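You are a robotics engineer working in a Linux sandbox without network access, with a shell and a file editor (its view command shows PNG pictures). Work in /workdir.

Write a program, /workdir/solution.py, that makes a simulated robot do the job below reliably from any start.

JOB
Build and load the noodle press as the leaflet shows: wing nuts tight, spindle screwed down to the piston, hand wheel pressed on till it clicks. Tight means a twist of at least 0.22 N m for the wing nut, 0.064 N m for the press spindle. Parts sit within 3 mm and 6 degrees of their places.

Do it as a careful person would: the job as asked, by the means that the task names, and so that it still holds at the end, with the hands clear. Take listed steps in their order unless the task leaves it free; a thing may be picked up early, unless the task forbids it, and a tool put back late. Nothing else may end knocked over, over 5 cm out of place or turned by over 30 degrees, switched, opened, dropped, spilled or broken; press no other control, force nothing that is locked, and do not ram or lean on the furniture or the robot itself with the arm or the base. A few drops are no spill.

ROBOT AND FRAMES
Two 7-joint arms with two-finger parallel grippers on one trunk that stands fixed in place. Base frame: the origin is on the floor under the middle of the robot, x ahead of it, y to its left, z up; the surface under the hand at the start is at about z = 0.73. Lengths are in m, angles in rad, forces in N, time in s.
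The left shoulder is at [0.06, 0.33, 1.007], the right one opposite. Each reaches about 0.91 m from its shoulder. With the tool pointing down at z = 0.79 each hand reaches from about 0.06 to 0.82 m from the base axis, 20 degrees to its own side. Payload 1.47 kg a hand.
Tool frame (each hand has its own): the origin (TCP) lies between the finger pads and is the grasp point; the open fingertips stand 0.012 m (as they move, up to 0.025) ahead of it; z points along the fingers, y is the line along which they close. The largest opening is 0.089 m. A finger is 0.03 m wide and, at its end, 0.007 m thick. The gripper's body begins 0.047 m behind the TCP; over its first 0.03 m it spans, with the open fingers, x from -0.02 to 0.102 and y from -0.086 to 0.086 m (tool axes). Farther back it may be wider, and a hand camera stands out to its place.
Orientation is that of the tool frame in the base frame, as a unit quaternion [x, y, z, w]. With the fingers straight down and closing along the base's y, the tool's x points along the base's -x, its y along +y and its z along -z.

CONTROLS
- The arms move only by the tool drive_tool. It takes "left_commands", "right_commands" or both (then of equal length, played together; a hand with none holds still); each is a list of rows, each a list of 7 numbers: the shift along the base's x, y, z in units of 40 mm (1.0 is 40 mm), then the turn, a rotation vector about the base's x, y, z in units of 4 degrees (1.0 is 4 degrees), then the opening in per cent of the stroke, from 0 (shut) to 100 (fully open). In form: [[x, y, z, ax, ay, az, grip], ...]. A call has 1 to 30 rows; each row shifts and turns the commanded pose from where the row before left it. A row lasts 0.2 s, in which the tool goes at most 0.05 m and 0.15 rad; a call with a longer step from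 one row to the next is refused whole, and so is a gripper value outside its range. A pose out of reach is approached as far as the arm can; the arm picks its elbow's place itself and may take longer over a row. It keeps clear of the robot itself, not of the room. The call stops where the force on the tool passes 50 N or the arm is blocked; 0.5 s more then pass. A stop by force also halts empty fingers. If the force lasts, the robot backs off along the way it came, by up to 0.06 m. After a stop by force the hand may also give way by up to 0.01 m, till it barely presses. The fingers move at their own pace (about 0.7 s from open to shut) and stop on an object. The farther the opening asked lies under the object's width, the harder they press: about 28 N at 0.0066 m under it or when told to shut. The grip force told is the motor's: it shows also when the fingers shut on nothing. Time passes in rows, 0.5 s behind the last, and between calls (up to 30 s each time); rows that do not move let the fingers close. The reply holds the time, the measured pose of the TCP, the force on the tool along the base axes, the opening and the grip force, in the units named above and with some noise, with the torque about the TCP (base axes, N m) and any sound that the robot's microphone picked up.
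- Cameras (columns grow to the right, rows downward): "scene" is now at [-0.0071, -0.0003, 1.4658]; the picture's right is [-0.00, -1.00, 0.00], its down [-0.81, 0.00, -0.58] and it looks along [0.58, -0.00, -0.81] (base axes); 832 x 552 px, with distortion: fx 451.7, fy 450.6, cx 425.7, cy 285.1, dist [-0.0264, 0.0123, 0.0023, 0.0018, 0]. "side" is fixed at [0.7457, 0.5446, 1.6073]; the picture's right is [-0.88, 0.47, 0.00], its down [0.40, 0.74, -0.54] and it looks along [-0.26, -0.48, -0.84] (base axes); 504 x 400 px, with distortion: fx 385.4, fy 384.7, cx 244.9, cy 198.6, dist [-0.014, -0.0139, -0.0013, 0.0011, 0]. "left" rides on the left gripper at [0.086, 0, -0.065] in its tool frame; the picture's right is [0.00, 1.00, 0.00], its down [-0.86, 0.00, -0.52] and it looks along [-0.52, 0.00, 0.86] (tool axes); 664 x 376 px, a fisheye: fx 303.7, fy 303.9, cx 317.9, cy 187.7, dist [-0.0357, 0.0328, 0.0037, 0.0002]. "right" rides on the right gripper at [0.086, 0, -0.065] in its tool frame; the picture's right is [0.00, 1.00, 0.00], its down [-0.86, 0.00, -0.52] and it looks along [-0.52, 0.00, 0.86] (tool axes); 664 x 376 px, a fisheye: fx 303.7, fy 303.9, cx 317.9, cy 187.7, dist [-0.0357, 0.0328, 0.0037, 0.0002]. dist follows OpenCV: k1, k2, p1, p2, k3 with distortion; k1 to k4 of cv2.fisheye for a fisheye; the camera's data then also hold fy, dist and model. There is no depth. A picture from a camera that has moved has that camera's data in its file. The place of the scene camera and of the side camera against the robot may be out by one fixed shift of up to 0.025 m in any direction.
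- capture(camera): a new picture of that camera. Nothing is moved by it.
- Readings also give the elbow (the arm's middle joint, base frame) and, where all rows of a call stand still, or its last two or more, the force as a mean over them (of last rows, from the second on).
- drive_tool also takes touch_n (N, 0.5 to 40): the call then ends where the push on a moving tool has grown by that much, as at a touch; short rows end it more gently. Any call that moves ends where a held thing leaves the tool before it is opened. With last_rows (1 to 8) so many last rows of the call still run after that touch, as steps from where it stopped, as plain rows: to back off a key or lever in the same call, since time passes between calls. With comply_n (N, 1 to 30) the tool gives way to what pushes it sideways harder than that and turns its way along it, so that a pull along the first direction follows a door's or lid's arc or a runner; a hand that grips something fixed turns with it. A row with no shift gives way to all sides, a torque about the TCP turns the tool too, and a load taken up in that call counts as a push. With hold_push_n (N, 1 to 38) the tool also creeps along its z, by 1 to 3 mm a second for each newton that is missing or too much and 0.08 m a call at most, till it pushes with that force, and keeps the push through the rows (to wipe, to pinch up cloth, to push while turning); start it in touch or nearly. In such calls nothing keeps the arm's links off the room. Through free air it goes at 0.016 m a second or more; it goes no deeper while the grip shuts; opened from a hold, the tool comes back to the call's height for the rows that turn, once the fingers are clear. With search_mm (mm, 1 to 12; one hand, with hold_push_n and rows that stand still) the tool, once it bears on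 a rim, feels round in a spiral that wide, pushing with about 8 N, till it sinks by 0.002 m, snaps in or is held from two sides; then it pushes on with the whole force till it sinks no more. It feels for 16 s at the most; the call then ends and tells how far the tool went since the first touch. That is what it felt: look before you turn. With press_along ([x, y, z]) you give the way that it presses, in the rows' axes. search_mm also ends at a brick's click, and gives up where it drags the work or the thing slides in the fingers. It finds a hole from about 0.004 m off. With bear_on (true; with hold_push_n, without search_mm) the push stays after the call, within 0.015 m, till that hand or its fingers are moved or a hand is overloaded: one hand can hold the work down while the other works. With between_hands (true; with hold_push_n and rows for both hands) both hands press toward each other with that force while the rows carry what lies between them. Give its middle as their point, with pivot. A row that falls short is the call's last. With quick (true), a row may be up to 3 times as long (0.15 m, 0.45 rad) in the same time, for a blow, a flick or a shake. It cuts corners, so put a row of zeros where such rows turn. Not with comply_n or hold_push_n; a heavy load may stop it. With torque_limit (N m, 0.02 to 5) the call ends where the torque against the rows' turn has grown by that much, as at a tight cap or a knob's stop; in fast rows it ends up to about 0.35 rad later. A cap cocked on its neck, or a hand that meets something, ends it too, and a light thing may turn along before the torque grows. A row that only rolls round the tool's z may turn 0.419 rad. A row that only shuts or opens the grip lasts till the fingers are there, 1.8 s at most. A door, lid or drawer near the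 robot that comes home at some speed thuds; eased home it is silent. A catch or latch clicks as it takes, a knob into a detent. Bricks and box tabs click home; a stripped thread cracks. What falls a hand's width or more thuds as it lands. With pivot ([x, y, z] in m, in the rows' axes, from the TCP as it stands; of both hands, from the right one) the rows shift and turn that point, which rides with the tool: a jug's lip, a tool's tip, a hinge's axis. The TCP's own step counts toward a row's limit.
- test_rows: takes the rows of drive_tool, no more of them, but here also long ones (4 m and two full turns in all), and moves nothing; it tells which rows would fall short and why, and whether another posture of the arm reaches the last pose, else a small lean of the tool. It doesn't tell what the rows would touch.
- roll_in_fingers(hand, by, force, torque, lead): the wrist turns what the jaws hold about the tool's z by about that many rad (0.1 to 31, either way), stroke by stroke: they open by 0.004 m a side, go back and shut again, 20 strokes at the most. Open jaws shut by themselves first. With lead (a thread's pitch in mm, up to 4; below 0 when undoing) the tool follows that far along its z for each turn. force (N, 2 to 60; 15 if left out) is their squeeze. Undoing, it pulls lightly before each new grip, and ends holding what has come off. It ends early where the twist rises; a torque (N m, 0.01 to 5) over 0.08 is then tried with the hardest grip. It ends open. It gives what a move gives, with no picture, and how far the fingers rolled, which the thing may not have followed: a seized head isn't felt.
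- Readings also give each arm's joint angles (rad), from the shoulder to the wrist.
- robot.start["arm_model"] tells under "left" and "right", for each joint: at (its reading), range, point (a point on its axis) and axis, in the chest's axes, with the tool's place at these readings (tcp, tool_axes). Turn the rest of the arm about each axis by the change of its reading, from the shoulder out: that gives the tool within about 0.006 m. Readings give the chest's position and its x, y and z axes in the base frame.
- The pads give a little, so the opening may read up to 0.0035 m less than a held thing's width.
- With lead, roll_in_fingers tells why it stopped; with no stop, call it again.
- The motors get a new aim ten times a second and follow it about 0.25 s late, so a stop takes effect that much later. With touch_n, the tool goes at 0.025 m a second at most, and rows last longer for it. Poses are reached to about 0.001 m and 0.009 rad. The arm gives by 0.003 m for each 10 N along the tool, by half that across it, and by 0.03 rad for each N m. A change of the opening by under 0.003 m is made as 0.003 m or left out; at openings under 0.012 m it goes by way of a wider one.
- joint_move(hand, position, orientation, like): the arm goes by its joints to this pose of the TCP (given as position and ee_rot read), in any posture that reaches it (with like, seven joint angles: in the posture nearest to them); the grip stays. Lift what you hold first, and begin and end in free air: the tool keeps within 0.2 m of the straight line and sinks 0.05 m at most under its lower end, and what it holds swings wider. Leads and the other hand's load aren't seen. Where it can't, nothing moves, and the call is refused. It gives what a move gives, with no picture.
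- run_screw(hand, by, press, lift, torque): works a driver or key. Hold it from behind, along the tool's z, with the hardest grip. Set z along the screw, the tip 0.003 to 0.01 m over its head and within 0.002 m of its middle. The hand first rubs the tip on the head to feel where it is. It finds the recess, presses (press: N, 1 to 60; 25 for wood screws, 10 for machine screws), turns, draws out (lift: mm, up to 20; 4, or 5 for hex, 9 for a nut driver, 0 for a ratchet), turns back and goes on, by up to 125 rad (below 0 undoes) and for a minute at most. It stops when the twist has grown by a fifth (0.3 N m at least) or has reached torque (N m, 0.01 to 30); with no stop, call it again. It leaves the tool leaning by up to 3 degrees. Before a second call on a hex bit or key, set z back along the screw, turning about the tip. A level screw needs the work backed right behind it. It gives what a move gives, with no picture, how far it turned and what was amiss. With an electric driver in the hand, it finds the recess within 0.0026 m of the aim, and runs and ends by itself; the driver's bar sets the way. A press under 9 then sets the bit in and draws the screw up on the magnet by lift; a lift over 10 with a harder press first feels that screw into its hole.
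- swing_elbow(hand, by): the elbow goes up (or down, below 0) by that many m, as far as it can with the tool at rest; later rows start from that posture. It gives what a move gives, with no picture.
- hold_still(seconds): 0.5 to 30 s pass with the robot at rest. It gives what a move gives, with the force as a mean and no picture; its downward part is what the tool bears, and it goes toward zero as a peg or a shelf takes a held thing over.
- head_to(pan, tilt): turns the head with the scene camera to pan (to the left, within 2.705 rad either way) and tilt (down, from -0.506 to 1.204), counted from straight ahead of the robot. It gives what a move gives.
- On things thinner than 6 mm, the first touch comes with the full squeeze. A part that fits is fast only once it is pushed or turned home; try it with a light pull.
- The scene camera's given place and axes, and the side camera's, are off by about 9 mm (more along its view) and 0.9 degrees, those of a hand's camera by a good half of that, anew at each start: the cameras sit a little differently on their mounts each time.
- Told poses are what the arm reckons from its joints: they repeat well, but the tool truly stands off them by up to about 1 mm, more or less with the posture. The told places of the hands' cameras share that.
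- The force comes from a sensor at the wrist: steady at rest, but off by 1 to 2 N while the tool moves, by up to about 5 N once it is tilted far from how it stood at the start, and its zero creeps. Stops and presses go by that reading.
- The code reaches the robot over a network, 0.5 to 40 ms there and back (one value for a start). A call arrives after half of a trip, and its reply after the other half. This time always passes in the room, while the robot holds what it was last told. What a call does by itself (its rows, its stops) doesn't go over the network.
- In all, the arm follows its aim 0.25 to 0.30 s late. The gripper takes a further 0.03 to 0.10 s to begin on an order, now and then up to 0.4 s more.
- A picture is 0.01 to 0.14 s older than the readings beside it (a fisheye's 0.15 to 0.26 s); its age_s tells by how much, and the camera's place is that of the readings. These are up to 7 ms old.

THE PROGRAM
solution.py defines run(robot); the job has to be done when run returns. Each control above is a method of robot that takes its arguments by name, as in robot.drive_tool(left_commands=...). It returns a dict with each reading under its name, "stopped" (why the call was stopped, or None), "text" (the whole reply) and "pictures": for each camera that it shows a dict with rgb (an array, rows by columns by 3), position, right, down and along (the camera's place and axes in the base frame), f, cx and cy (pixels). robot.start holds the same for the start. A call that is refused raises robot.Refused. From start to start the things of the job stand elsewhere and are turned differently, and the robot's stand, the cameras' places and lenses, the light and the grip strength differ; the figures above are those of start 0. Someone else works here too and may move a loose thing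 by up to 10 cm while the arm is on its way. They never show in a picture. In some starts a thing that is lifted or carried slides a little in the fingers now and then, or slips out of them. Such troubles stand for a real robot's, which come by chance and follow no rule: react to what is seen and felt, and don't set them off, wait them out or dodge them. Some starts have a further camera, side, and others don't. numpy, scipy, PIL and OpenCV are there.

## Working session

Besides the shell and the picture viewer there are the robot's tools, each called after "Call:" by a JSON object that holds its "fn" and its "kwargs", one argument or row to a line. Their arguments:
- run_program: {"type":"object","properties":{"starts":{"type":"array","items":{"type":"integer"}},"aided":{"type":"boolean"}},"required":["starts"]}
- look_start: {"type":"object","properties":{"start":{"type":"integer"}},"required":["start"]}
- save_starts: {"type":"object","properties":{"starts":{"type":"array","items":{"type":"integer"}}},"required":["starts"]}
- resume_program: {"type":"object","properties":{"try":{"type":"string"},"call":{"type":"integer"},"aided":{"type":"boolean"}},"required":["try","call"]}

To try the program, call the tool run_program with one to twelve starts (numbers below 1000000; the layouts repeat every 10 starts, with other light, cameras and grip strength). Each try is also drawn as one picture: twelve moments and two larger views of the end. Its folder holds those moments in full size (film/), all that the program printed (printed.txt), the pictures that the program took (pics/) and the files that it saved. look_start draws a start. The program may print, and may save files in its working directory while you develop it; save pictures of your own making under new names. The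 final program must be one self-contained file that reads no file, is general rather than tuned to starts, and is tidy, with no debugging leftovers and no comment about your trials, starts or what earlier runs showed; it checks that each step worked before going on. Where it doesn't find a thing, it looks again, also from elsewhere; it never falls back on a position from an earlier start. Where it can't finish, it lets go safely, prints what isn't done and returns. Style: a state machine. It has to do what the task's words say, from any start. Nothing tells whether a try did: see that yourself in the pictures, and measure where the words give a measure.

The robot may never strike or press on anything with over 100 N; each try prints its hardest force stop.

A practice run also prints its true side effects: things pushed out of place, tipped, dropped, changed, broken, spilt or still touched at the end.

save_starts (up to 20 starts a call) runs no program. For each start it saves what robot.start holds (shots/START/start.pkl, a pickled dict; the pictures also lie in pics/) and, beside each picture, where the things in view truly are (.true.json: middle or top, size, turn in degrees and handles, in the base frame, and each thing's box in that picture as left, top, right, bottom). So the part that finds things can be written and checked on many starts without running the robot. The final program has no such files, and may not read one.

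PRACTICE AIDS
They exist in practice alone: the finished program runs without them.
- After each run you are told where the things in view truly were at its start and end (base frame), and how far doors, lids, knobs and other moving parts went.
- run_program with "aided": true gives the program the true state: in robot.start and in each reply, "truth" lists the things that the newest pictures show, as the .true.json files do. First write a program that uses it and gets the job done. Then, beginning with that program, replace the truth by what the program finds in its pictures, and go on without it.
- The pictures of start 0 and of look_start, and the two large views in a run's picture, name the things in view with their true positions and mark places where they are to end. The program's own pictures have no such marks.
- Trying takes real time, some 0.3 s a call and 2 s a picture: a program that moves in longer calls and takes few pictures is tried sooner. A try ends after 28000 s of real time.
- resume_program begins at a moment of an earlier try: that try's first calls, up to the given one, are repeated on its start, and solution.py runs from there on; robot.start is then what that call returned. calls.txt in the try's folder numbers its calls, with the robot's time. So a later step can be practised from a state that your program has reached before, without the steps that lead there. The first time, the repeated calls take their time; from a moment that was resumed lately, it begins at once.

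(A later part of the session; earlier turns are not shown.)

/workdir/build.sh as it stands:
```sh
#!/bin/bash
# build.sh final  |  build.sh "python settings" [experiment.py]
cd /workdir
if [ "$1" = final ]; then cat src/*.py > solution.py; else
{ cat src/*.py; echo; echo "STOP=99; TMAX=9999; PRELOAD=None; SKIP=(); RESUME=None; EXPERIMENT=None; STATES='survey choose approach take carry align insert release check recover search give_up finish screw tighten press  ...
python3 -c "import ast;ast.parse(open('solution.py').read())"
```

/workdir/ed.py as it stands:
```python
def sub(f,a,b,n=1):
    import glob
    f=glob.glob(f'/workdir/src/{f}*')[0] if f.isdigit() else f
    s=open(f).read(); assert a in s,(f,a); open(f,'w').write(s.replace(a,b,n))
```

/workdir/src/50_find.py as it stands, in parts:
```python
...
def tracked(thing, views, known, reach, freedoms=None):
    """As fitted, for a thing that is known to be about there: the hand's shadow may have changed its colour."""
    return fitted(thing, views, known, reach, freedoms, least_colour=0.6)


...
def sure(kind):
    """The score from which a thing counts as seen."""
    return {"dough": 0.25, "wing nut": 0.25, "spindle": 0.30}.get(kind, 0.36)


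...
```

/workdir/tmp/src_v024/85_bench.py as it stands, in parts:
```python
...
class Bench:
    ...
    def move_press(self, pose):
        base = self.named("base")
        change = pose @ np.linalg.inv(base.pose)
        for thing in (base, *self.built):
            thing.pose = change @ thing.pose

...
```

```bash
cd /workdir && cat src/85_*; sed -n 1,200p src/90_*
```

```text
# ---------------------------------------------------------------- what is known of the table

STOCK = {"base": 1, "stand": 1, "yoke": 1, "bridge": 1, "bowl": 1, "sieve": 1, "brass die": 1, "copper die": 1,
         "black die": 1, "wheel": 1, "seal": 1, "barrel": 1, "long pillar": 2, "short pillar": 2, "piston": 1,
         "dough": 1, "wing nut": 2, "spindle": 1}
SPINDLE_AT_REST = 80
TILTS = np.array([0, 20, 35, 60, 75, 90])


def upright(thing, z):
    return standing(*thing.middle[:2], z, yaw_of(thing.pose))


def resting(shape, tilt, spin):
    """The pose in which the shape, spun about its own axis and tilted, touches a table under the origin."""
    pose = turn("YZ", tilt, spin)
    return shifted(pose, -np.r_[carry(pose, shape.middle)[:2], carry(pose, shape.skin)[:, 2].min()])


class Bench:
    """The things of the job, those of them that are built into the press, and points on all other things."""

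    def __init__(self):
        self.things, self.built, self.clutter = [], [], np.zeros((0, 3))

    def named(self, kind):
        return next((thing for thing in self.built + self.things if thing.kind == kind), None)

    def loose(self, kind):
        return [thing for thing in self.things if thing.kind == kind and thing not in self.built and not thing.missing]

    def besides(self, thing):
        return [other for other in self.things if other is not thing]

    def obstacles(self, without=None):
        return Obstacles(np.vstack([np.zeros((1, 3)), *(other.skin for other in self.besides(without))]))

    def planner(self, thing):
        return Planner(thing, self.besides(thing), self.clutter)

    def burden(self, thing):
        """A loose part that lies on the thing, or else the thing itself."""
        lifted = thing.skin + 0.012 * UP
        return next((other for kind in PATCHES for other in self.loose(kind)
                     if other is not thing and other.holds(lifted, 0.001).any()), thing)

    def place(self, step):
        """Where the step's part is to stand."""
        base = self.named("base").pose
        spot = carry(self.named(step.receiver).pose, step.place)
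        inward = (carry(base, (0, ROD_Y, 0)) - spot) * (0.5, 0.5, 0)
        return standing(*(spot + inward * min(1, step.play / (np.linalg.norm(inward) + 1e-9))), yaw_of(base))

    def seat(self, step):
        place = self.place(step)
        turns = range(0, 360, 180 if step.kind in ("yoke", "bridge") else 15)
        poses = np.array([shifted(place, step.catch * UP) @ turn("z", yaw) for yaw in turns])
        return Seat(poses, place[2, 3] - step.place[2] + step.mouth, step.slide)

    def offset(self, thing, step):
        """How far the thing is from the step's place: to the side, upward, and in tilt."""
        away, tilt = thing.middle - carry(self.place(step), thing.shape.middle), tilt_of(thing.pose)
        return np.linalg.norm(away[:2]), away[2], min(tilt, 180 - tilt) if thing.kind in REVERSIBLE else tilt

    def free_seats(self, thing, most_tilt):
        """Seats on the bare table, well within the reach of both hands; the most upright and the best first."""
        others = self.obstacles(thing).sparse
        spots = grid(spaced(0.33, 0.62, 0.02), spaced(-0.34, 0.34, 0.02), [TABLE])
        free = cKDTree(np.vstack([others.points, self.clutter])[:, :2]).query(spots[:, :2])[0]
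        far = np.linalg.norm(np.abs(spots) - SHOULDER * (1, -1, 1), axis=1)
        costs = np.maximum(far - 0.66, 0) + 0.1 * np.linalg.norm(spots - thing.middle, axis=1) - 2 * np.minimum(free, 0.11)
        chosen = []
        for _ in range(6):
            chosen.append(spots[costs.argmin()])
            costs[np.linalg.norm(spots - chosen[-1], axis=1) < 0.07] = np.inf
        tilts = [SPINDLE_AT_REST] if thing.kind == "spindle" else TILTS[TILTS <= most_tilt]
        for tilt, spot in itertools.product(tilts, chosen):
            rests = [resting(thing.shape, tilt, spin) for spin in range(0, 360, 90 if tilt else 360)]
            poses = np.array([standing(*spot, yaw) @ rest for yaw in range(0, 360, 15) for rest in rests])
            poses = poses[others.distances(thing.shape, poses).min(1) > 0.02]
            if len(poses):
                yield Seat(poses, poses[0, 2, 3] + 0.002, 0.014, final=False, on_press=False)

    def move_press(self, pose):
        base = self.named("base")
        change = pose @ np.linalg.inv(base.pose)
        for thing in (base, *self.built):
            thing.pose = change @ thing.pose

    def sight_press(self, views, receiver, known):
        """Measures the base anew, with all that stands on it, and then the part that receives the next one.
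        Where the base is out of sight, that part alone shows that the press has not moved."""
        base, receiver = self.named("base"), self.named(receiver)
        seen = tracked(base, views, known, 0.002)
        base_seen = seen.score > 0.6 * sure("base")
        if base_seen:
            self.move_press(seen.pose)
        if receiver is not base:
            seen = tracked(receiver, views, known, 0.002, SLIDING)
            if base_seen and seen.score > 0.6 * sure(receiver.kind):
                receiver.pose = seen.pose
        if not base_seen and seen.score < 0.6 * sure(receiver.kind):
            base.missing = True
            raise Trouble("the press is not where it was")

    def take_stock(self, views, area):
        """Checks the loose things in the area against the views, and looks there for those that are missing."""
        for thing in self.things:
            inside = all(low < at < high for at, (low, high) in zip(thing.middle, area))
            if inside and thing.kind != "leaflet" and thing not in self.built:
                self.check_on(thing, views)
        chart = Chart(views, area)
        for kind, count in STOCK.items():
            known = [thing for thing in self.things if not thing.missing]
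            for new in find(kind, count - sum(thing.kind == kind for thing in known), chart, known):
                lost = [thing for thing in self.things if thing.kind == kind and thing.missing]
                self.update(min(lost, key=lambda thing: gap(thing.pose, new.pose)), new) if lost else self.things.append(new)

    def check_on(self, thing, views):
        known = [other for other in self.things if not other.missing]
        seen = fitted(thing, views, known, 0.003)
        if seen.score < 0.5 and thing.kind in PATCHES:
            seen = max(seen, fitted(thing, views, known, 0.008, FREE), key=lambda fit: fit.score + 0.05 * (fit is seen))
        thing.missing = True
        if seen.score > sure(thing.kind):
            self.update(thing, seen)

    def update(self, thing, seen):
        if thing.kind == "base":
            self.move_press(seen.pose)
        thing.pose, thing.missing = seen.pose, False
        for floor in (TABLE, TABLE + PLATE):
            if tilt_of(thing.pose) < 4 and abs(thing.pose[2, 3] - floor) < 0.003:
                thing.pose = upright(thing, floor)


# ---------------------------------------------------------------- the job

# For the left hand, mirrored for the right one: x, y, heading and lean.
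LOOKOUTS = [(0.40, 0.22, -160, -10), (0.45, 0.0, -160, -10), (0.62, 0.02, -170, 0), (0.66, 0.28, -150, 0),
            (0.60, 0.15, -90, 0), (0.68, 0.02, -20, -30), (0.72, 0.28, 0, -30), (0.42, 0.22, 0, -25),
            (0.55, 0.32, 80, 0), (0.60, 0.50, 80, 0)]
LOOKOUT_HEIGHT = 0.98
PARKING = (0.30, 0.50, 1.10)
OFFSETS = grid(spaced(-0.004, 0.004, 0.0004), spaced(-0.004, 0.004, 0.0004), [0.0])
PROBES = 14
WOUND_UP = 135
PATIENCE = 12


def lookouts(arm, place, rolls):
    """Tool poses from which the camera sees the place from several sides."""
    over = pointing((min(place[0], 0.74), place[1], max(LOOKOUT_HEIGHT, place[2] + 0.09)), 0)
    return [arm.drawn_in(arm.with_roll(over, roll) @ frame((0.05, 0, 0))) for roll in rolls]


def likely_near(offset, spread):
    """A weight for each of the offsets at which a part is tried on its seat."""
    return 1 / (1 + ((OFFSETS - offset)[:, :2] ** 2).sum(1) / spread ** 2) ** 2


def after_miss(offset, cue):
    """How a try that stood on the rim changes these weights: the mouth is not there, but rather where the cue points."""
    away = (OFFSETS - offset)[:, :2]
    distance = np.linalg.norm(away, axis=1) + 1e-9
    return (1 - 0.95 * np.exp(-0.5 * (distance / 0.00045) ** 2)) * np.exp(np.clip(away @ cue[:2] / distance, -2, 2))


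class Job:
    """A state machine: each state is a method that returns the next one."""

    def __init__(self, robot):
        self.robot = robot
        self.faults = (Trouble, robot.Refused, ValueError, IndexError, cv2.error)
        self.arms = [Arm(robot, "left", 1), Arm(robot, "right", -1)]
        self.bench, self.steps = Bench(), leaflet_steps()
        self.plan, self.views = None, []
        self.held, self.sighted = None, None
        self.begin_step()

    def begin_step(self):
        self.tries, self.shunned, self.turned, self.fastened = 0, [], 0.0, False

    def run(self, state=None):
        state = state or self.survey
        while state:
            try:
                state = state()
            except self.faults as trouble:
                print(f"{self.step.kind}: {trouble}")
                self.tries += 1
                state = self.recover if self.tries < PATIENCE + 4 else self.give_up

    # The step at hand

    @property
    def remaining(self):
        return self.steps[len(self.bench.built):]

    @property
    def step(self):
        return (self.remaining or self.steps[-1:])[0]

    @property
    def in_hand(self):
        """The part that is held, at the pose that it has now."""
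        return replace(self.plan.thing, pose=self.plan.arm.pose @ self.held)

    @property
    def way_home(self):
        """The state that completes this step once its part is in the seat."""
        return {"wing nut": self.screw, "spindle": self.screw, "wheel": self.press, "seal": self.wipe}.get(self.step.kind, self.release)

    def sits(self, thing):
        aside, above, tilt = self.bench.offset(thing, self.step)
        return np.hypot(aside, above) < 0.003 and tilt < 5 and (self.fastened or not self.step.catch)

    def mounted(self, thing):
        """Whether the thing is on its thread or pin, so that it must not be lifted."""
        aside, above, tilt = self.bench.offset(thing, self.step)
        return thing.kind == self.step.kind and self.step.catch and aside < 0.005 and tilt < 12 and -0.006 < above < self.step.catch + 0.004

    # Moving about

    def travel(self, arm, goal):
        load = (self.plan.thing.shape, self.held) if self.held is not None and arm is self.plan.arm else None
        opening = arm.width if load else max(arm.width, arm.opening)
        arm.follow(route(arm, arm.aim, goal, self.bench.obstacles(self.plan.thing if load else None), opening, load))
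        if arm.elbow[2] < SHOULDER[2] + 0.03:
            arm.lift_elbow()

    def park(self, arm):
        """Brings the arm to its own side; where rows do not get there, by its joints from high over the table."""
        parking = pointing(np.multiply(PARKING, (1, arm.side, 1)), 30 * arm.side)
        try:
            if gap(arm.aim, parking) > 0.02:
                self.travel(arm, parking)
        except Trouble:
            arm.lift_elbow()
            arm.drive(line(arm.aim, shifted(arm.aim, (PARKING[2] - arm.aim[2, 3]) * UP), 0.02))
            if arm.pose[2, 3] < PARKING[2] - 0.06:
                raise
        if arm.drift > 0.35 or gap(arm.aim, parking) > 0.02:
            arm.straighten_out(parking)

    def make_room_for(self, arm):
        for other in self.arms:
            if other is not arm or arm.drift > 0.7:
                self.park(other)

    def looks_from(self, arm, tools):
        self.make_room_for(arm)
        arm.opening, views = FULL_OPENING, []
        for tool in tools:
            self.travel(arm, tool)
            views.append(arm.look())
        return views

    # Finding and planning

    def survey(self):
        """Looks the table over with both hands, learns how their cameras sit and finds every part.
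        A later survey looks from other places."""
        views, bench = [], self.bench
        for arm in self.arms:
            strays = bool(bench.things) * RANDOM.uniform(-1, 1, np.shape(LOOKOUTS)) * (0.04, 0.05, 10, 8)
            own = self.looks_from(arm, [arm.drawn_in(pointing((x, y * arm.side, LOOKOUT_HEIGHT), heading * arm.side, lean))
                                        for x, y, heading, lean in LOOKOUTS + strays])
            correction = mount_error(own)
            arm.mount = arm.mount @ correction
            for view in own:
                view.pose = view.pose @ correction
            views += own
        bench.things = bench.things or [find_leaflet(views)]
        bench.take_stock(views, WORK_AREA)
        bench.clutter = find_clutter(views, bench.things)
        return self.choose

    def search(self):
        """Looks from all sides at the place where the part was last."""
        thing = self.plan.thing
        arm = min(self.arms, key=lambda arm: np.linalg.norm(arm.shoulder - thing.middle))
        views = self.looks_from(arm, lookouts(arm, thing.middle, range(-125, 126, 50)))
        self.bench.take_stock(views, [(at - 0.16, at + 0.16) for at in thing.middle[:2]])
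        return self.survey if thing.missing else self.choose

    def choose(self):
        """Ticks the step off if its part sits. Else plans a move: to the seat, or first to where a better grasp can be had."""
        self.plan, bench, step = None, self.bench, self.step
        if not self.remaining:
            return self.finish
        if self.tries >= PATIENCE:
            return self.give_up
        if not (bench.loose(step.kind) and bench.loose("base")):
            raise Trouble("the part is not to be seen")
        seat = bench.seat(step)
        thing = min(bench.loose(step.kind), key=lambda thing: gap(thing.pose, seat.poses[0]))
        if self.sits(thing):
            thing.pose = upright(thing, bench.place(step)[2, 3])
            bench.built.append(thing)
            self.begin_step()
            return self.choose
        self.tries += 1
        planner = bench.planner(bench.burden(thing))
        seats = [seat] * (planner.thing is thing)
        if not self.mounted(thing):
            seats = itertools.chain(seats, [replace(seat, final=False)] * (planner.thing.kind == step.kind == "spindle"),
                                    bench.free_seats(planner.thing, tilt_of(planner.thing.pose) - 45 if planner.fallen else 0))
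        self.plan = next(filter(None, (planner.plan(self.arms, seat, self.shunned) for seat in seats)), None)
        if not self.plan:
            raise Trouble("no grasp reaches the part")
        return self.approach

    # Taking a part

    def approach(self):
        """Brings the open hand near the part and looks whether it still stands there."""
        plan, arm = self.plan, self.plan.arm
        self.make_room_for(arm)
        arm.opening, self.views = plan.take.opening, []
        self.travel(arm, backed_off(plan.take.part @ plan.grasp.pose, HOVER))
        self.sight_part(0.005)
        return self.take

    def sight_part(self, reach):
        """Looks at the part and carries the planned grasp over to where it is seen; gives the tool's pose.
        Views from one side may leave the height of a lying part open: then it is kept as it was."""
        plan, thing, known = self.plan, self.plan.thing, self.bench.things
        self.views.append(plan.arm.look())
        stands = tilt_of(thing.pose) < 1
        for views, freedoms in ((self.views[-1:] if stands else self.views, None), (self.views, None if stands else ON_TABLE)):
            seen = tracked(thing, views, known, reach, freedoms)
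            if seen.score > 0.8 * sure(thing.kind) and abs(seen.middle[2] - thing.middle[2]) < 0.005:
                plan.take.part = seen.pose @ np.linalg.inv(thing.pose) @ plan.take.part
                thing.pose = seen.pose
                return plan.take.part @ plan.grasp.pose
```

```bash
cd /workdir && sed -n 200,500p src/90_*
```

```text
                return plan.take.part @ plan.grasp.pose
        raise Trouble("the part is no longer where it was")

    def take(self):
        """Puts the fingers around the part, measures it between them and shuts them."""
        plan, arm, grasp = self.plan, self.plan.arm, self.plan.grasp
        tool = backed_off(plan.take.part @ grasp.pose, 0.007 * grasp.by_wall)
        arm.move(backed_off(tool, 0.045))
        if arm.feel(tool, 0.005):
            self.shunned.append((arm, grasp))
            raise Trouble("the hand met something on its way to the part")
        arm.follow([tool])
        tool = self.sight_part(0.003)
        if grasp.by_wall:
            arm.move(backed_off(tool, 0.006))
            arm.feel(backed_off(tool, -0.004), 0.0007, 2.5)
            if arm.pose[2, 3] > tool[2, 3] - 0.0009:
                arm.set_opening(0)
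                arm.set_opening(plan.take.opening)
                arm.feel(backed_off(tool, -0.008), 0.0007, 4.0)
        elif gap(tool, arm.pose) > 0.001:
            arm.move(tool)
        arm.set_opening(grasp.shut)
        if not arm.grips(grasp):
            raise Trouble("the fingers did not shut on the part")
        self.held = np.linalg.inv(arm.pose) @ plan.take.part
        self.held[1, 3] = np.linalg.inv(grasp.pose)[1, 3]
        if self.mounted(plan.thing):
            arm.move(plumb((*plan.leave.part[:2, 3], arm.aim[2, 3]), arm.aim))
            return self.way_home
        self.sighted = self.sight_hold(arm.look(), self.held, 0.0015)
        if self.sighted.score > 0.3:
            self.held[1, 3] = self.sighted.pose[1, 3]
        return self.carry

    def sight_hold(self, view, held, reach):
        """The part in the tool's frame, as the view shows it: it may have slid between the pads or swung about their middle."""
        plan, pose, across = self.plan, view.tool @ held, view.tool[:3, 1]
        pads = carry(view.tool, (0, 0, fingertip(plan.grasp.width) - 0.006))
        freedoms = np.array([[*across, 0, 0, 0], [*UP, 0, 0, 0], [*np.cross(across, pose[:3, 3] - pads), *across]])
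        seen, score = fit(plan.thing.shape, pose, [view], freedoms, reach, held=True)
        return Thing(plan.thing.kind, np.linalg.inv(view.tool) @ seen, score)

    def check_hold(self, view):
        """Makes sure that the part is still held, and allows for what it has slid since it was last seen."""
        if not self.plan.arm.grips(self.plan.grasp):
            raise Trouble("the part has left the fingers")
        near, far = (self.sight_hold(view, self.sighted.pose, reach) for reach in (0.0015, 0.008))
        seen = far if far.score > near.score + 0.08 else near
        change = seen.pose @ np.linalg.inv(self.sighted.pose)
        if seen.score > 0.3 and np.linalg.norm(seen.skin - self.sighted.skin, axis=1).max() > 0.0025:
            self.held, self.sighted = change @ self.held, seen
            if tilt_of(change) > 8 and self.plan.seat.final:
                raise Trouble("the part has swung in the fingers")

    # Putting it in place

    def carry(self):
        """Lifts the part and brings it over its seat, looking first from the side and then from straight above."""
        plan, arm = self.plan, self.plan.arm
        lifts = np.array([shifted(arm.aim, height * UP) for height in np.arange(0.035, 0.19, 0.01)])
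        room = self.bench.obstacles(plan.thing).around(arm.aim[:3, 3]).distances(plan.thing.shape, lifts @ self.held).min(1)
        arm.move(arm.drawn_in(lifts[np.argmax(room > 0.008)]), 0.008)
        over = shifted(plan.leave.part, (plan.seat.mouth + 0.03 - plan.leave.part[2, 3]) * UP) @ np.linalg.inv(self.held)
        if plan.seat.final and plan.thing.kind in THREADS:
            over = arm.with_roll(over, WOUND_UP)
            plan.leave.part[:3, :3] = (over @ self.held)[:3, :3]
        aside = -0.03 * over[:3, 0] * (1, 1, 0) / np.linalg.norm(over[:2, 0])
        self.views = []
        for tool in [arm.drawn_in(shifted(over, aside + 0.015 * UP)), over] if plan.seat.on_press else [over]:
            self.travel(arm, tool)
            self.views.append(arm.look())
        return self.align

    def align(self):
        """Measures how the part sits in the fingers and where its seat is, with the same camera."""
        plan = self.plan
        self.check_hold(self.views[-1])
        if plan.seat.on_press:
            for view in self.views:
                view.hide(Thing(plan.thing.kind, view.tool @ self.held))
            self.bench.sight_press(self.views, self.step.receiver, self.bench.besides(plan.thing))
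            poses = self.bench.seat(self.step).poses
            plan.leave.part = poses[np.einsum("nij,ij->n", poses[:, :3, :3], plan.leave.part[:3, :3]).argmax()]
        return self.loosen if plan.grasp.by_wall and plan.seat.on_press else self.insert

    def loosen(self):
        """The seal clings to the inner finger: the outer one is opened clear of the die, and the inner one takes it in alone."""
        plan, arm = self.plan, self.plan.arm
        arm.move(shifted(plan.leave.part, (plan.seat.mouth + 0.003 - plan.leave.part[2, 3]) * UP) @ np.linalg.inv(self.held))
        width = arm.width
        arm.set_opening(width + 0.011)
        self.held[1, 3] += np.sign(self.held[1, 3]) * (arm.width - width) / 2
        plan.leave.drop = 0.0
        return self.insert

    def insert(self):
        """Lowers the part by feel; where it stands on a rim, it is tried a little to the side, the way the rim pushes it."""
        plan, arm = self.plan, self.plan.arm
        rim = plan.seat.mouth - plan.leave.part[2, 3]
        enough = plan.leave.drop + np.clip(0.6 * (rim - plan.leave.drop), 0.002, 0.005)
        belief, unloaded, self.turned = likely_near(0, 0.0012), arm.force, 0.0
        for probe in range(PROBES):
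            seated = plan.leave.part @ np.linalg.inv(self.held)
            aimed, level = shifted(seated, OFFSETS[belief.argmax()]), max(rim, plan.leave.drop) + 0.004
            arm.move(shifted(aimed, level * UP))
            above, unloaded = arm.pose, (unloaded + arm.force) / 2
            self.lower(aimed, level)
            reached, slid = (arm.pose - seated)[:3, 3], (arm.pose - above)[:3, 3]
            if reached[2] < enough or not plan.seat.on_press:
                return self.way_home if plan.seat.final else self.release
            if reached[2] < rim - 0.007:
                rim, belief = reached[2], likely_near(reached, 0.0008)
            belief = belief ** 0.85 * after_miss(reached, 2 * (arm.force - unloaded) + 600 * slid)
            if probe % 4 == 3 and not plan.grasp.by_wall:
                self.check_hold(arm.look())
        arm.move(shifted(arm.aim, 0.02 * UP), 0.005)
        raise Trouble("the part does not go into its seat")

    def lower(self, seated, level):
        """Goes down from this level over the seat till something is felt, slowly at both ends of the way."""
        arm, last = self.plan.arm, self.plan.leave.drop or -0.003
        for height, step, push in ((max(level - 0.03, last), 0.001, self.step.push), (last + 0.007, 0.004, 6.0), (last, 0.001, 5.0)):
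            if height < level and arm.feel(shifted(seated, height * UP), step, push):
                break
            level = min(level, height)

    def screw(self):
        """Turns the part down its thread stroke by stroke, with a light push, till it bears."""
        arm, thread = self.plan.arm, THREADS[self.step.kind]
        while self.turned < 2 * thread.whole:
            if arm.wrist_roll < 45 - WOUND_UP:
                self.regrip(thread)
            before = arm.wrist_roll
            stopped = arm.roll(before + WOUND_UP, thread.pace, 0.0015, torque_limit=thread.bearing)
            self.turned += before - arm.wrist_roll
            if stopped and self.turned < 0.6 * thread.whole:
                raise Trouble("the thread binds before the part is down")
            if stopped:
                return self.tighten
        raise Trouble("the thread does not take")

    def regrip(self, thread):
        """Opens, turns back by a stroke and shuts again, at the height from which the part is driven home."""
        arm, grasp = self.plan.arm, self.plan.grasp
        height = self.bench.place(self.step)[2, 3] + thread.tips + fingertip(grasp.width)
        arm.set_opening(thread.clear)
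        arm.roll(-thread.stroke, 22, arm.aim[2, 3] - height)
        arm.set_opening(0)
        if not arm.grips(grasp):
            raise Trouble("the part is not on its thread")

    def tighten(self):
        """Twists on in small steps till the wrist feels the twist that is wanted."""
        plan, arm, thread = self.plan, self.plan.arm, THREADS[self.step.kind]
        arm.set_opening(thread.clear)
        slack = arm.resting_twist()
        arm.set_opening(0)
        if arm.wrist_roll < 70 - WOUND_UP:
            self.regrip(thread)
        for _ in range(32):
            arm.roll(2.5, 2.5)
            if arm.torque[2] - slack > thread.tight and arm.resting_twist() - slack > 0.85 * thread.tight:
                self.fastened, plan.leave.opening = True, thread.clear
                return self.release
        self.tries += 1
        return self.screw if self.tries < PATIENCE else self.recover

    def press(self):
        """Lets go of the wheel on its pin and presses on its hub with the shut fingers till it clicks."""
        plan, arm = self.plan, self.plan.arm
        plan.thing.pose, arm.sounds = self.in_hand.pose, ""
        arm.set_opening(plan.leave.opening)
        self.held, place = None, self.bench.place(self.step)
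        on_hub = plumb(carry(place, (plan.thing.shape.high[2] + fingertip(0)) * UP), arm.aim)
        arm.move(backed_off(on_hub, 0.016))
        arm.set_opening(0)
        for push in (25, 31, 37):
            arm.feel(backed_off(on_hub, -0.04), 0.002, push)
            self.fastened = any(sound in arm.sounds for sound in ("snap", "click"))
            if self.fastened:
                break
        arm.move(backed_off(on_hub, 0.04), 0.008)
        if not self.fastened:
            raise Trouble("the wheel does not click")
        plan.thing.pose = place
        arm.set_opening(FULL_OPENING)
        return self.check

    def wipe(self):
        """Wipes the seal off the inner finger against the die's wall, till it is seen to lie in the die."""
        plan, arm, thing = self.plan, self.plan.arm, self.plan.thing
        seated, opening = arm.aim, arm.opening
        thing.pose, self.held = self.bench.place(self.step), None
        for spread in (0.022, 0.025, 0.028):
            arm.set_opening(opening)
            if gap(arm.aim, seated) > 0.01:
                arm.move(backed_off(seated, 0.03))
                arm.feel(seated, 0.001)
            arm.set_opening(opening + spread)
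            arm.set_opening(opening + 0.011)
            arm.move(backed_off(seated, 0.05), 0.008)
            if lines(thing, self.bench.named(self.step.receiver), arm.look()):
                return self.choose
        raise Trouble("the seal does not stay in the die")

    def release(self):
        """Lets go and draws the hand back. A part that is not left standing comes to rest in its own way."""
        plan, arm, thing = self.plan, self.plan.arm, self.plan.thing
        thing.pose, stands = self.in_hand.pose, tilt_of(plan.leave.part) < 1
        if stands:
            thing.pose = upright(thing, plan.leave.part[2, 3] - self.fastened * self.step.catch)
        arm.set_opening(plan.leave.opening)
        self.held = None
        arm.move(backed_off(arm.aim, 0.05), 0.008)
        return self.check if stands else self.search

    def check(self):
        """Looks whether the part stands where it was left; in doubt, from other sides too."""
        plan, arm, thing = self.plan, self.plan.arm, self.plan.thing
        views, slips = [arm.look()], range(0, 41, 10) if thing.kind == "wing nut" else [0]
        for tool in [*lookouts(arm, thing.middle, np.clip(arm.wrist_roll + np.array([0, -70, 70]), -140, 140)), None]:
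            seen = max((tracked(replace(thing, pose=thing.pose @ turn("z", slip)), views, self.bench.things, 0.003)
                        for slip in slips), key=lambda fit: fit.score)
            if seen.score > sure(thing.kind) and (not plan.seat.final or self.sits(seen)):
                thing.pose = seen.pose
                return self.choose
            if tool is None:
                raise Trouble("the part is not seen where it was left")
            views += self.looks_from(arm, [tool])

    # When something has gone wrong, and at the end

    def recover(self):
        """Sets down what the hand still holds, or draws the empty hand back to look for the part."""
        if not self.plan:
            return self.survey if self.tries < PATIENCE else self.give_up
        plan, arm, thing = self.plan, self.plan.arm, self.plan.thing
        if self.held is not None:
            thing.pose = self.in_hand.pose
            arm.set_opening(plan.grasp.shut)
            if plan.grasp.by_wall and arm.grips(plan.grasp):
                self.held[1, 3] = self.sighted.pose[1, 3]
                return self.carry
            if arm.grips(plan.grasp) and not self.mounted(thing):
                return self.divert
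            if not self.mounted(thing):
                thing.pose = upright(thing, TABLE)
            self.held = None
        arm.set_opening(max(plan.take.opening, arm.opening))
        arm.drive(line(arm.aim, arm.drawn_in(backed_off(arm.aim, 0.05)), 0.008))
        arm.lift_elbow()
        return self.search

    def divert(self):
        """Finds a free spot for the held part, from where it can be taken anew."""
        plan = self.plan
        planner, grasp = self.bench.planner(plan.thing), replace(plan.grasp, pose=np.linalg.inv(self.held))
        for seat in self.bench.free_seats(plan.thing, 90):
            leave = planner.leaving(plan.arm, grasp, seat, planner.others.around(seat.poses[0, :3, 3]), 7.0)
            if leave.part is not None:
                plan.seat, plan.leave = seat, leave
                return self.carry
        raise Trouble("there is no spot to set the part down")

    def give_up(self):
        """Lowers what is still held till it touches, lets go of it and tells what is left."""
        print("Not done:", ", ".join(step.kind for step in self.remaining))
        with contextlib.suppress(*self.faults):
            if self.held is not None:
                arm = self.plan.arm
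                arm.feel(shifted(arm.aim, (TABLE - arm.aim[2, 3]) * UP), 0.003)
                arm.set_opening(arm.width + 0.02)
                self.held = None
                arm.move(backed_off(arm.aim, 0.05), 0.008)
        return self.finish

    def finish(self):
        for arm in self.arms:
            with contextlib.suppress(*self.faults):
                self.park(arm)


def run(robot):
    Job(robot).run()
```

```bash
cd /workdir && cat sc.py; export OMP_NUM_THREADS=1 OPENBLAS_NUM_THREADS=1; python3 sc.py 024 | head -80; cat devtail.py | head -120
```

```text
# sc.py runs : first fit score per state and kind
import sys,re,glob,collections,numpy as np
S=collections.defaultdict(list)
for r in sys.argv[1:]:
  for f in glob.glob(f'runs/{r}_start*/log.txt'):
    st=None;seen=set()
    for l in open(f,errors='ignore'):
        m=re.match(r'(\w+) \[\d+\] ([a-z ]+) #',l)
        if m: st=m[1]; seen=set(); kind=m[2]; continue
        m=re.match(r'    fit ([a-z ]+) ([\d.]+)',l)
        if m and st in('approach','take','check','align'):
            key=(st,m[1] if st!='align' else m[1]+'<'+kind)
            if key not in seen: S[key].append(float(m[2]))
            elif st=='check' and m[1]=='wing nut': S[key][-1]=max(S[key][-1],float(m[2]))
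            seen.add(key)
for k in sorted(S): print(k,len(S[k]),np.sort(S[k])[:6].round(2).tolist(),'med',np.median(S[k]).round(2))
('align', 'barrel<dough') 10 [0.53, 0.63, 0.66, 0.67, 0.68, 0.68] med 0.68
('align', 'barrel<piston') 10 [0.63, 0.63, 0.63, 0.63, 0.64, 0.67] med 0.66
('align', 'base<barrel') 10 [0.55, 0.56, 0.59, 0.62, 0.65, 0.65] med 0.65
('align', 'base<black die') 10 [0.58, 0.6, 0.61, 0.62, 0.63, 0.63] med 0.63
('align', 'base<bowl') 10 [0.5, 0.51, 0.52, 0.52, 0.56, 0.56] med 0.56
('align', 'base<brass die') 10 [0.57, 0.59, 0.61, 0.63, 0.63, 0.63] med 0.63
('align', 'base<bridge') 10 [0.73, 0.74, 0.79, 0.8, 0.8, 0.81] med 0.8
('align', 'base<copper die') 10 [0.51, 0.54, 0.55, 0.56, 0.58, 0.59] med 0.58
('align', 'base<dough') 10 [0.59, 0.6, 0.6, 0.62, 0.63, 0.64] med 0.64
('align', 'base<long pillar') 21 [0.39, 0.57, 0.59, 0.6, 0.6, 0.62] med 0.66
('align', 'base<piston') 10 [0.6, 0.61, 0.62, 0.62, 0.62, 0.65] med 0.64
('align', 'base<seal') 10 [0.57, 0.59, 0.61, 0.64, 0.64, 0.65] med 0.64
('align', 'base<short pillar') 20 [0.64, 0.65, 0.66, 0.67, 0.67, 0.67] med 0.7
('align', 'base<sieve') 10 [0.52, 0.6, 0.61, 0.64, 0.65, 0.65] med 0.65
('align', 'base<spindle') 10 [0.0, 0.0, 0.0, 0.29, 0.54, 0.61] med 0.57
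('align', 'base<wheel') 10 [0.57, 0.6, 0.62, 0.62, 0.64, 0.65] med 0.64
('align', 'base<wing nut') 20 [0.56, 0.57, 0.6, 0.61, 0.61, 0.62] med 0.64
('align', 'base<yoke') 10 [0.69, 0.71, 0.72, 0.74, 0.75, 0.78] med 0.76
('align', 'bowl<sieve') 10 [0.48, 0.5, 0.52, 0.52, 0.54, 0.55] med 0.55
('align', 'brass die<barrel') 10 [0.53, 0.55, 0.56, 0.57, 0.58, 0.58] med 0.58
('align', 'brass die<seal') 10 [0.57, 0.58, 0.58, 0.59, 0.59, 0.6] med 0.6
('align', 'bridge<spindle') 10 [0.38, 0.4, 0.43, 0.45, 0.5, 0.54] med 0.52
('align', 'spindle<wheel') 10 [0.42, 0.44, 0.45, 0.45, 0.46, 0.49] med 0.48
('align', 'yoke<brass die') 10 [0.56, 0.56, 0.59, 0.59, 0.59, 0.62] med 0.6
('approach', 'barrel') 10 [0.54, 0.57, 0.58, 0.58, 0.59, 0.59] med 0.59
('approach', 'black die') 11 [0.51, 0.52, 0.52, 0.53, 0.53, 0.55] med 0.55
('approach', 'bowl') 12 [0.58, 0.68, 0.71, 0.72, 0.72, 0.72] med 0.72
('approach', 'brass die') 11 [0.63, 0.63, 0.64, 0.66, 0.66, 0.66] med 0.66
('approach', 'bridge') 22 [0.52, 0.52, 0.53, 0.55, 0.56, 0.56] med 0.59
('approach', 'copper die') 11 [0.52, 0.54, 0.57, 0.58, 0.58, 0.59] med 0.59
('approach', 'dough') 11 [0.38, 0.39, 0.4, 0.44, 0.45, 0.48] med 0.48
('approach', 'long pillar') 22 [0.55, 0.61, 0.61, 0.64, 0.68, 0.7] med 0.74
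('approach', 'piston') 11 [0.48, 0.51, 0.52, 0.53, 0.55, 0.56] med 0.56
('approach', 'seal') 11 [0.59, 0.67, 0.7, 0.73, 0.73, 0.74] med 0.74
('approach', 'short pillar') 20 [0.51, 0.55, 0.58, 0.58, 0.59, 0.61] med 0.65
('approach', 'sieve') 10 [0.51, 0.52, 0.54, 0.55, 0.55, 0.56] med 0.56
('approach', 'spindle') 23 [0.36, 0.38, 0.42, 0.42, 0.42, 0.43] med 0.54
('approach', 'wheel') 11 [0.48, 0.56, 0.6, 0.62, 0.62, 0.64] med 0.64
('approach', 'wing nut') 26 [0.52, 0.53, 0.53, 0.54, 0.54, 0.55] med 0.57
('approach', 'yoke') 12 [0.51, 0.51, 0.52, 0.54, 0.55, 0.56] med 0.56
('check', 'barrel') 10 [0.54, 0.55, 0.57, 0.61, 0.65, 0.67] med 0.66
('check', 'black die') 10 [0.39, 0.39, 0.42, 0.43, 0.43, 0.45] med 0.44
('check', 'bowl') 10 [0.46, 0.5, 0.56, 0.57, 0.6, 0.62] med 0.61
('check', 'brass die') 10 [0.6, 0.6, 0.62, 0.63, 0.63, 0.64] med 0.64
('check', 'bridge') 20 [0.46, 0.5, 0.51, 0.51, 0.52, 0.53] med 0.62
('check', 'copper die') 10 [0.55, 0.57, 0.57, 0.59, 0.61, 0.61] med 0.61
('check', 'dough') 10 [0.54, 0.63, 0.66, 0.67, 0.68, 0.68] med 0.68
('check', 'long pillar') 20 [0.46, 0.48, 0.53, 0.55, 0.58, 0.62] med 0.66
('check', 'piston') 10 [0.52, 0.56, 0.56, 0.57, 0.57, 0.64] med 0.6
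('check', 'seal') 1 [0.31] med 0.31
('check', 'short pillar') 20 [0.0, 0.0, 0.0, 0.0, 0.0, 0.0] med 0.5
('check', 'sieve') 10 [0.45, 0.58, 0.59, 0.59, 0.61, 0.62] med 0.62
('check', 'spindle') 20 [0.45, 0.48, 0.5, 0.5, 0.51, 0.51] med 0.55
('check', 'wheel') 11 [0.46, 0.49, 0.52, 0.52, 0.55, 0.56] med 0.56
('check', 'wing nut') 25 [0.36, 0.36, 0.37, 0.38, 0.39, 0.39] med 0.41
('check', 'yoke') 10 [0.57, 0.6, 0.61, 0.62, 0.63, 0.64] med 0.64
('take', 'barrel') 10 [0.47, 0.5, 0.5, 0.51, 0.52, 0.54] med 0.53
('take', 'black die') 11 [0.02, 0.41, 0.43, 0.44, 0.48, 0.48] med 0.48
('take', 'bowl') 12 [0.03, 0.03, 0.52, 0.58, 0.62, 0.62] med 0.62
('take', 'brass die') 11 [0.53, 0.54, 0.55, 0.56, 0.57, 0.59] med 0.59
('take', 'bridge') 22 [0.45, 0.46, 0.47, 0.48, 0.48, 0.48] med 0.52
('take', 'copper die') 10 [0.43, 0.47, 0.53, 0.53, 0.54, 0.56] med 0.55
('take', 'dough') 11 [0.41, 0.42, 0.44, 0.44, 0.45, 0.48] med 0.48
('take', 'long pillar') 22 [0.52, 0.52, 0.52, 0.53, 0.54, 0.57] med 0.65
('take', 'piston') 11 [0.03, 0.37, 0.38, 0.39, 0.4, 0.41] med 0.41
('take', 'seal') 11 [0.47, 0.53, 0.54, 0.55, 0.55, 0.56] med 0.56
('take', 'short pillar') 20 [0.33, 0.38, 0.42, 0.46, 0.47, 0.5] med 0.54
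('take', 'sieve') 10 [0.39, 0.4, 0.45, 0.45, 0.46, 0.47] med 0.46
('take', 'spindle') 23 [0.34, 0.36, 0.37, 0.38, 0.4, 0.41] med 0.52
('take', 'wheel') 11 [0.51, 0.52, 0.52, 0.54, 0.56, 0.6] med 0.6
('take', 'wing nut') 26 [0.35, 0.46, 0.47, 0.48, 0.48, 0.48] med 0.51
('take', 'yoke') 10 [0.3, 0.37, 0.44, 0.44, 0.48, 0.52] med 0.5


# ================= DEV
import pickle, time, traceback, os
np.set_printoptions(precision=2, suppress=True, linewidth=200)
cv2.setNumThreads(1)
import ctypes
    for _f in ('scipy_openblas_set_num_threads64_', 'scipy_openblas_set_num_threads', 'openblas_set_num_threads'):
        if hasattr(ctypes.CDLL(_l), _f): getattr(ctypes.CDLL(_l), _f)(1)
LOG = open('log.txt', 'w', buffering=1)
def log(*a): LOG.write(' '.join(map(str, a)) + '\n')
class Proxy:
    def __init__(s, r, n=0): s.r = r; s.n = n; s.start = dict(r.start, pictures=pickle.load(open('/workdir/shots/0/start.pkl', 'rb'))['pictures']) if RESUME else r.start; s.Refused = r.Refused; s.t = r.start['time']; s.truth = None
    def __getattr__(s, name):
        if name.startswith('__'): raise AttributeError(name)
        f = getattr(s.r, name)
        def call(**k):
            s.n += 1
            try: r = f(**k)
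            except s.Refused as e: log(f'  #{s.n} {name} REFUSED', e); raise
            h = k.get('hand') or ('left' if 'left_commands' in k else 'right')
            if name == 'capture': log(f'  #{s.n} capture'); s.truth = r.get('truth')
            elif name == 'test_rows': log(f'  #{s.n} test', r['text'][:300].replace('\n', ' '))
            else:
                s.t = r['time']
                extra = [l for l in r['text'].split('\n') if not l.startswith(('left_', 'right_', 'time', 'chest', 'head', 'stopped')) and 'joints allow' not in l]
                o = {a: b for a, b in k.items() if not a.endswith('commands')}
                log(f"  #{s.n} t{r['time']:.0f} {'' if name == 'drive_tool' else name} {h[0]} n{len(k.get(h + '_commands', []))} {o or ''}", r[h + '_position'], 'F', r.get(h + '_mean force', r[h + '_contact_force']), 'T', r[h + '_torque'], 'w', r[h + '_width'], r[h + '_finger_force'], 'q', np.degrees(np.array(r[h + '_joint angles'])[[0, 1, 2, 4, 6]]).round().astype(int), (r['stopped'] or '')[:70], *extra)
            return r
        return call
LOOKS = []
TN = {'noodle press base':'base','noodle bowl':'bowl','bamboo sieve':'sieve','ring yoke':'yoke','press bridge':'bridge','red seal':'seal','brass barrel':'barrel','rice dough':'dough','wooden piston':'piston'}
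_look = Arm.look
def look(self):
    v = _look(self); v.n = self.robot.n; T = self.robot.truth
    LOOKS.append(dict(n=v.n, arm=self.name, tool=v.tool, opening=v.opening, mount=self.mount, state=getattr(JOB, 'now', ''), kind=JOB.plan and JOB.plan.thing.kind, held=None if JOB.held is None else JOB.held.copy(), things=[(t.kind, t.pose.copy()) for t in JOB.bench.things], truth=T))
    if T and JOB.plan and JOB.now not in ('search', 'survey', 'approach'):
        th = JOB.plan.thing if JOB.held is None else JOB.in_hand
        ds = [(np.array(t['centre']) - th.middle) * 1e3 for t in (T['things'] if isinstance(T, dict) else T) if TN.get(t['name'], t['name']) == th.kind and 'centre' in t]
        if ds: log('    truth-belief', min(ds, key=np.linalg.norm).round(1))
    return v
Arm.look = look
_fitted = fitted
def fitted(thing, views, known, reach, freedoms=None, least_colour=0.0):
    r = _fitted(thing, views, known, reach, freedoms, least_colour)
    if JOB.now not in ('survey', 'search') or (JOB.plan and thing is JOB.plan.thing): log(f'    fit {thing.kind} {r.score:.2f} d', (r.pose[:3, 3] - thing.pose[:3, 3]) * 1e3, 'rot', Rotation.from_matrix(r.pose[:3, :3] @ thing.pose[:3, :3].T).as_rotvec(degrees=True), 'at', r.pose[:3, 3].round(4).tolist())
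    return r
_sight_hold = Job.sight_hold
def sight_hold(self, view, held, reach):
    r = _sight_hold(self, view, held, reach)
    log(f'    inhand {r.kind} {reach} {r.score:.2f} d', (r.pose[:3, 3] - held[:3, 3]) * 1e3, 'rot', Rotation.from_matrix(r.pose[:3, :3] @ held[:3, :3].T).as_rotvec(degrees=True))
    return r
Job.sight_hold = sight_hold
def desc(arm, t):
    p = arm.posture(t); return f"sw{np.degrees(np.linalg.norm(p[3:6])):.0f} r{np.degrees(p[6]):.0f} s{arm.stretch(t):.3f} b{arm.bend(t):.2f}"
def snapshot(job):
    B = job.bench
    return dict(things=[(t.kind, t.pose) for t in B.things], clutter=B.clutter, placed=[B.things.index(t) for t in B.built], fastened=job.fastened, mounts=[a.mount for a in job.arms], aims=[a.aim for a in job.arms], openings=[a.opening for a in job.arms], n=job.robot.n)
def restore(job, d):
    B = job.bench; B.things = [Thing(k, p) for k, p in d['things']]; B.clutter = d['clutter']; B.built = [B.things[i] for i in d.get('placed', [])]
    job.fastened = d.get('fastened', False); job.robot.n = d.get('n', 0)
    for a, m in zip(job.arms, d['mounts']): a.mount = m
    for a, aim, o in zip(job.arms, d.get('aims', []), d.get('openings', [])): a.aim, a.opening = aim, o
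SNAPS = []
def wrap(name):
    f = getattr(Job, name)
    def g(self):
        self.now = name; t0 = time.process_time(); n0 = self.robot.n; done = len(self.bench.built)
        if name == 'choose':
            SNAPS.append(snapshot(self)); save()
            if done >= STOP or self.robot.t - self.robot.start['time'] > TMAX: return self.finish
        log(f'{name} [{done}] {self.step.kind} #{self.robot.n}')
        try: r = f(self)
        except Trouble as e: log('  TROUBLE', e); raise
        if name == 'choose' and self.plan:
            p = self.plan; G = p.grasp.pose; tip = carry(G, (0, 0, fingertip(p.grasp.width))); z = G[:3, 2]
            log(f"  PLAN {p.thing.kind} {'F' if p.seat.final else 'P' if p.seat.on_press else 'S'} {p.arm.name} cost {p.cost:.1f} ({p.grasp.cost:.1f} {p.take.cost:.1f} {p.leave.cost:.1f}) w {p.grasp.width} lean {np.degrees(np.arctan2(-z[0],-z[2])):.0f}/{np.degrees(np.arcsin(z[1])):.0f} tip {(tip*1e3).round()} drop {p.leave.drop} | {desc(p.arm,p.take.part@G)} | {desc(p.arm,p.leave.part@G)} cpu {time.process_time()-t0:.1f}")
        if name in ('insert', 'screw', 'tighten'):
            d = (self.in_hand.pose - self.plan.leave.part)[:3, 3] * 1e3
            log(f'    height {self.plan.thing.kind}{"" if name == "insert" else " " + name} {d[2]:.1f} drop {self.plan.leave.drop*1e3} off', d[:2], 'calls', self.robot.n - n0, 'offset', np.array(self.bench.offset(self.in_hand, self.step)) * (1e3, 1e3, 1))
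        if name in ('survey', 'search'): log('  found', [(t.kind, 'MISSING' if t.missing else '', t.middle.round(3).tolist(), round(tilt_of(t.pose))) for t in self.bench.things if name == 'survey' or t.missing or t is self.plan.thing], f'cpu {time.process_time()-t0:.1f}')
        return r
    g.__name__ = name
    setattr(Job, name, g)
for _n in STATES:
    if hasattr(Job, _n): wrap(_n)
def save(): pickle.dump(dict(snaps=SNAPS, looks=LOOKS), open('dev.pkl', 'wb'))
def which(robot):
    import glob
    P = {int(f.split('/')[-2]): pickle.load(open(f, 'rb'))['pictures']['scene']['position'] for f in glob.glob('/workdir/shots/*/start.pkl')}
    return min(P, key=lambda k: np.abs(np.subtract(P[k], robot.start['pictures']['scene']['position'])).sum())
def print(*a): log('PRINT', *a)
def run(robot):
    import builtins
    log(os.getcwd())
    global JOB
    JOB = job = Job(Proxy(robot)); job.now = ''
    try:
        state = None
        if PRELOAD:
            job.k = which(robot); restore(job, pickle.load(open(f'/workdir/tmp/pre_{job.k}.pkl', 'rb'))); state = job.choose
        job.steps = [s for s in job.steps if s.kind not in SKIP]
        if RESUME:
            ds = [d for f in RESUME for d in pickle.load(open(f'/workdir/runs/{f}/dev.pkl', 'rb'))['snaps']]
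            d = min(ds, key=lambda d: sum(np.abs(a.pose - aim).sum() for a, aim in zip(job.arms, d['aims'])))
            restore(job, d); state = job.choose
        EXPERIMENT(job, state) if EXPERIMENT else job.run(state)
    except Exception:
        traceback.print_exc(file=LOG); builtins.print(traceback.format_exc()[-600:])
    save(); builtins.print('done', len(job.bench.built), 't', job.robot.t, 'cpu', round(time.process_time()), 'MB', __import__('resource').getrusage(0).ru_maxrss // 1024)
```

```bash
cd /workdir && cat > /tmp/e1.py <<'EOF'
from ed import sub
sub('50', '"spindle": 0.30}', '"spindle": 0.28}')
sub('90', '''            seen = tracked(thing, views, known, reach, freedoms)
            if seen.score > 0.8''', '''            seen = tracked(thing, views, known, reach, freedoms)
            if 0 < seen.score < 0.15:
                break
            if seen.score > 0.8''')
sub('85', '''        seen = tracked(base, views, known, 0.002)
        base_seen = seen.score > 0.6 * sure("base")
        if base_seen:
            self.move_press(seen.pose)
''', '''        for reach in (0.002, 0.005):
            seen = tracked(base, views, known, reach)
            base_seen = seen.score > 0.44
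            if base_seen:
                self.move_press(seen.pose)
                break
''')
sub('85', "Where the base is out of sight, that part", "Where the base is not in clear sight, that part")
EOF
PYTHONPATH=$PYTHONPATH:/workdir python3 /tmp/e1.py; cat mock.py | head -80; export OMP_NUM_THREADS=1 OPENBLAS_NUM_THREADS=1; (timeout 550 python3 mock.py 0 1 2 3 4 > tmp/m1.txt 2>&1 & timeout 550 python3 mock.py 5 6 7 8 9 > tmp/m2.txt 2>&1; wait); tail -20 tmp/m1.txt tmp/m2.txt
```

```text
# mock.py layouts... : the state machine against a kinematic stand-in (no pictures)
import glob,pickle,sys,time,traceback
exec(''.join(open(f).read() for f in sorted(glob.glob('/workdir/src/*.py'))))
class Fake:
    class Refused(Exception): pass
    def __init__(s):
        s.start=pickle.load(open('shots/0/start.pkl','rb')); s.r=dict(s.start); s.t=0; s.tz=0
        s.p={h:frame(s.r[h+'_position'],Rotation.from_quat(s.r[h+'_ee_rot']).as_matrix()) for h in('left','right')}
    def drive_tool(s,left_commands=None,right_commands=None,**o):
        h='left' if left_commands else 'right'; rows=left_commands or right_commands; stopped=None; text=''; arm=J.arms[h=='right']
        for r in rows:
            d=np.array(r[:3])*.04; w=np.radians(np.array(r[3:6])*4)
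            roll=np.linalg.norm(np.cross(w,s.p[h][:3,2]))<0.01 and np.linalg.norm(d)<0.002
            assert np.linalg.norm(d)<=0.05 and np.linalg.norm(w)<=(0.419 if roll else 0.15),(d,w)
            s.p[h]=twisted(s.p[h],np.r_[d,w]); s.t+=0.2*max(1,np.linalg.norm(d)/0.005 if 'touch_n' in o else 1)
            if arm.stretch(s.p[h])>0.649: print('  STRETCH',J.now,arm.stretch(s.p[h]))
            if 'torque_limit' in o:
                if J.turned>THREADS[J.step.kind].whole: stopped='torque'; break
            elif J.now=='tighten' and np.linalg.norm(w)>0: s.tz+=0.05
        if J.now!='tighten': s.tz=0
        if J.now=='press' and 'touch_n' in o: text='heard: snap'; s.p[h][2,3]+=0.030; stopped='force on the tool'
        s.t+=0.5; w=r[6]*0.00089; f=0
        if J.plan and w<J.plan.grasp.width-0.001: w,f=J.plan.grasp.shut or J.plan.grasp.width,28
        q=list(s.r[h+'_joint angles']); q[2]=0; q[6]=arm.side*arm.posture(s.p[h])[6]
        if abs(q[6])>3.0: print('  ROLL',J.now,q[6])
        s.r=dict(s.r,**{h+'_position':s.p[h][:3,3].tolist(),h+'_ee_rot':Rotation.from_matrix(s.p[h][:3,:3]).as_quat(),h+'_width':w,h+'_finger_force':f,h+'_torque':[0,0,s.tz],h+'_joint angles':q},stopped=stopped,text=text)
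        return s.r
    def joint_move(s,**k): return s.r
    swing_elbow=joint_move
class V:
    def __init__(s,arm): s.tool=arm.pose
    def hide(s,t): pass
Arm.look=lambda s:V(s)
def fitted(thing,*a,**k): return replace(thing,score=0.7)
def fit(shape,pose,*a,**k): return pose,0.7
lines=lambda *a:True
Bench.take_stock=lambda *a:None
for n in 'survey choose approach take carry align insert release check recover search give_up finish screw tighten press loosen wipe divert'.split():
    def w(n=n,f=getattr(Job,n)):
        def g(s): s.now=n; return f(s)
        return g
    setattr(Job,n,w())
Job.survey=lambda s:s.give_up
fitted0=fitted
for i in map(int,sys.argv[1:]):
    t0=time.time(); F=Fake(); J=Job(F); d=pickle.load(open(f'tmp/pre_{i}.pkl','rb')); J.bench.things=[Thing(k,p) for k,p in d['things']]; J.bench.clutter=d['clutter']
    try: J.run(J.choose)
    except Exception: traceback.print_exc()
    print(i,'built',len(J.bench.built),'sim',round(F.t),'cpu',round(time.time()-t0),flush=True)tail: option used in invalid context -- 2
```

```bash
cd /workdir && cat tmp/m1.txt tmp/m2.txt; cp -r src tmp/src_v025; ./build.sh final; wc solution.py
```

```text
0 built 19 sim 1077 cpu 47
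1 built 19 sim 1101 cpu 50
2 built 19 sim 1072 cpu 37
3 built 19 sim 1123 cpu 28
4 built 19 sim 1050 cpu 39
5 built 19 sim 1064 cpu 45
6 built 19 sim 1110 cpu 49
7 built 19 sim 1137 cpu 37
8 built 19 sim 1120 cpu 50
9 built 19 sim 1054 cpu 41
  2091  12184 103879 solution.py
```

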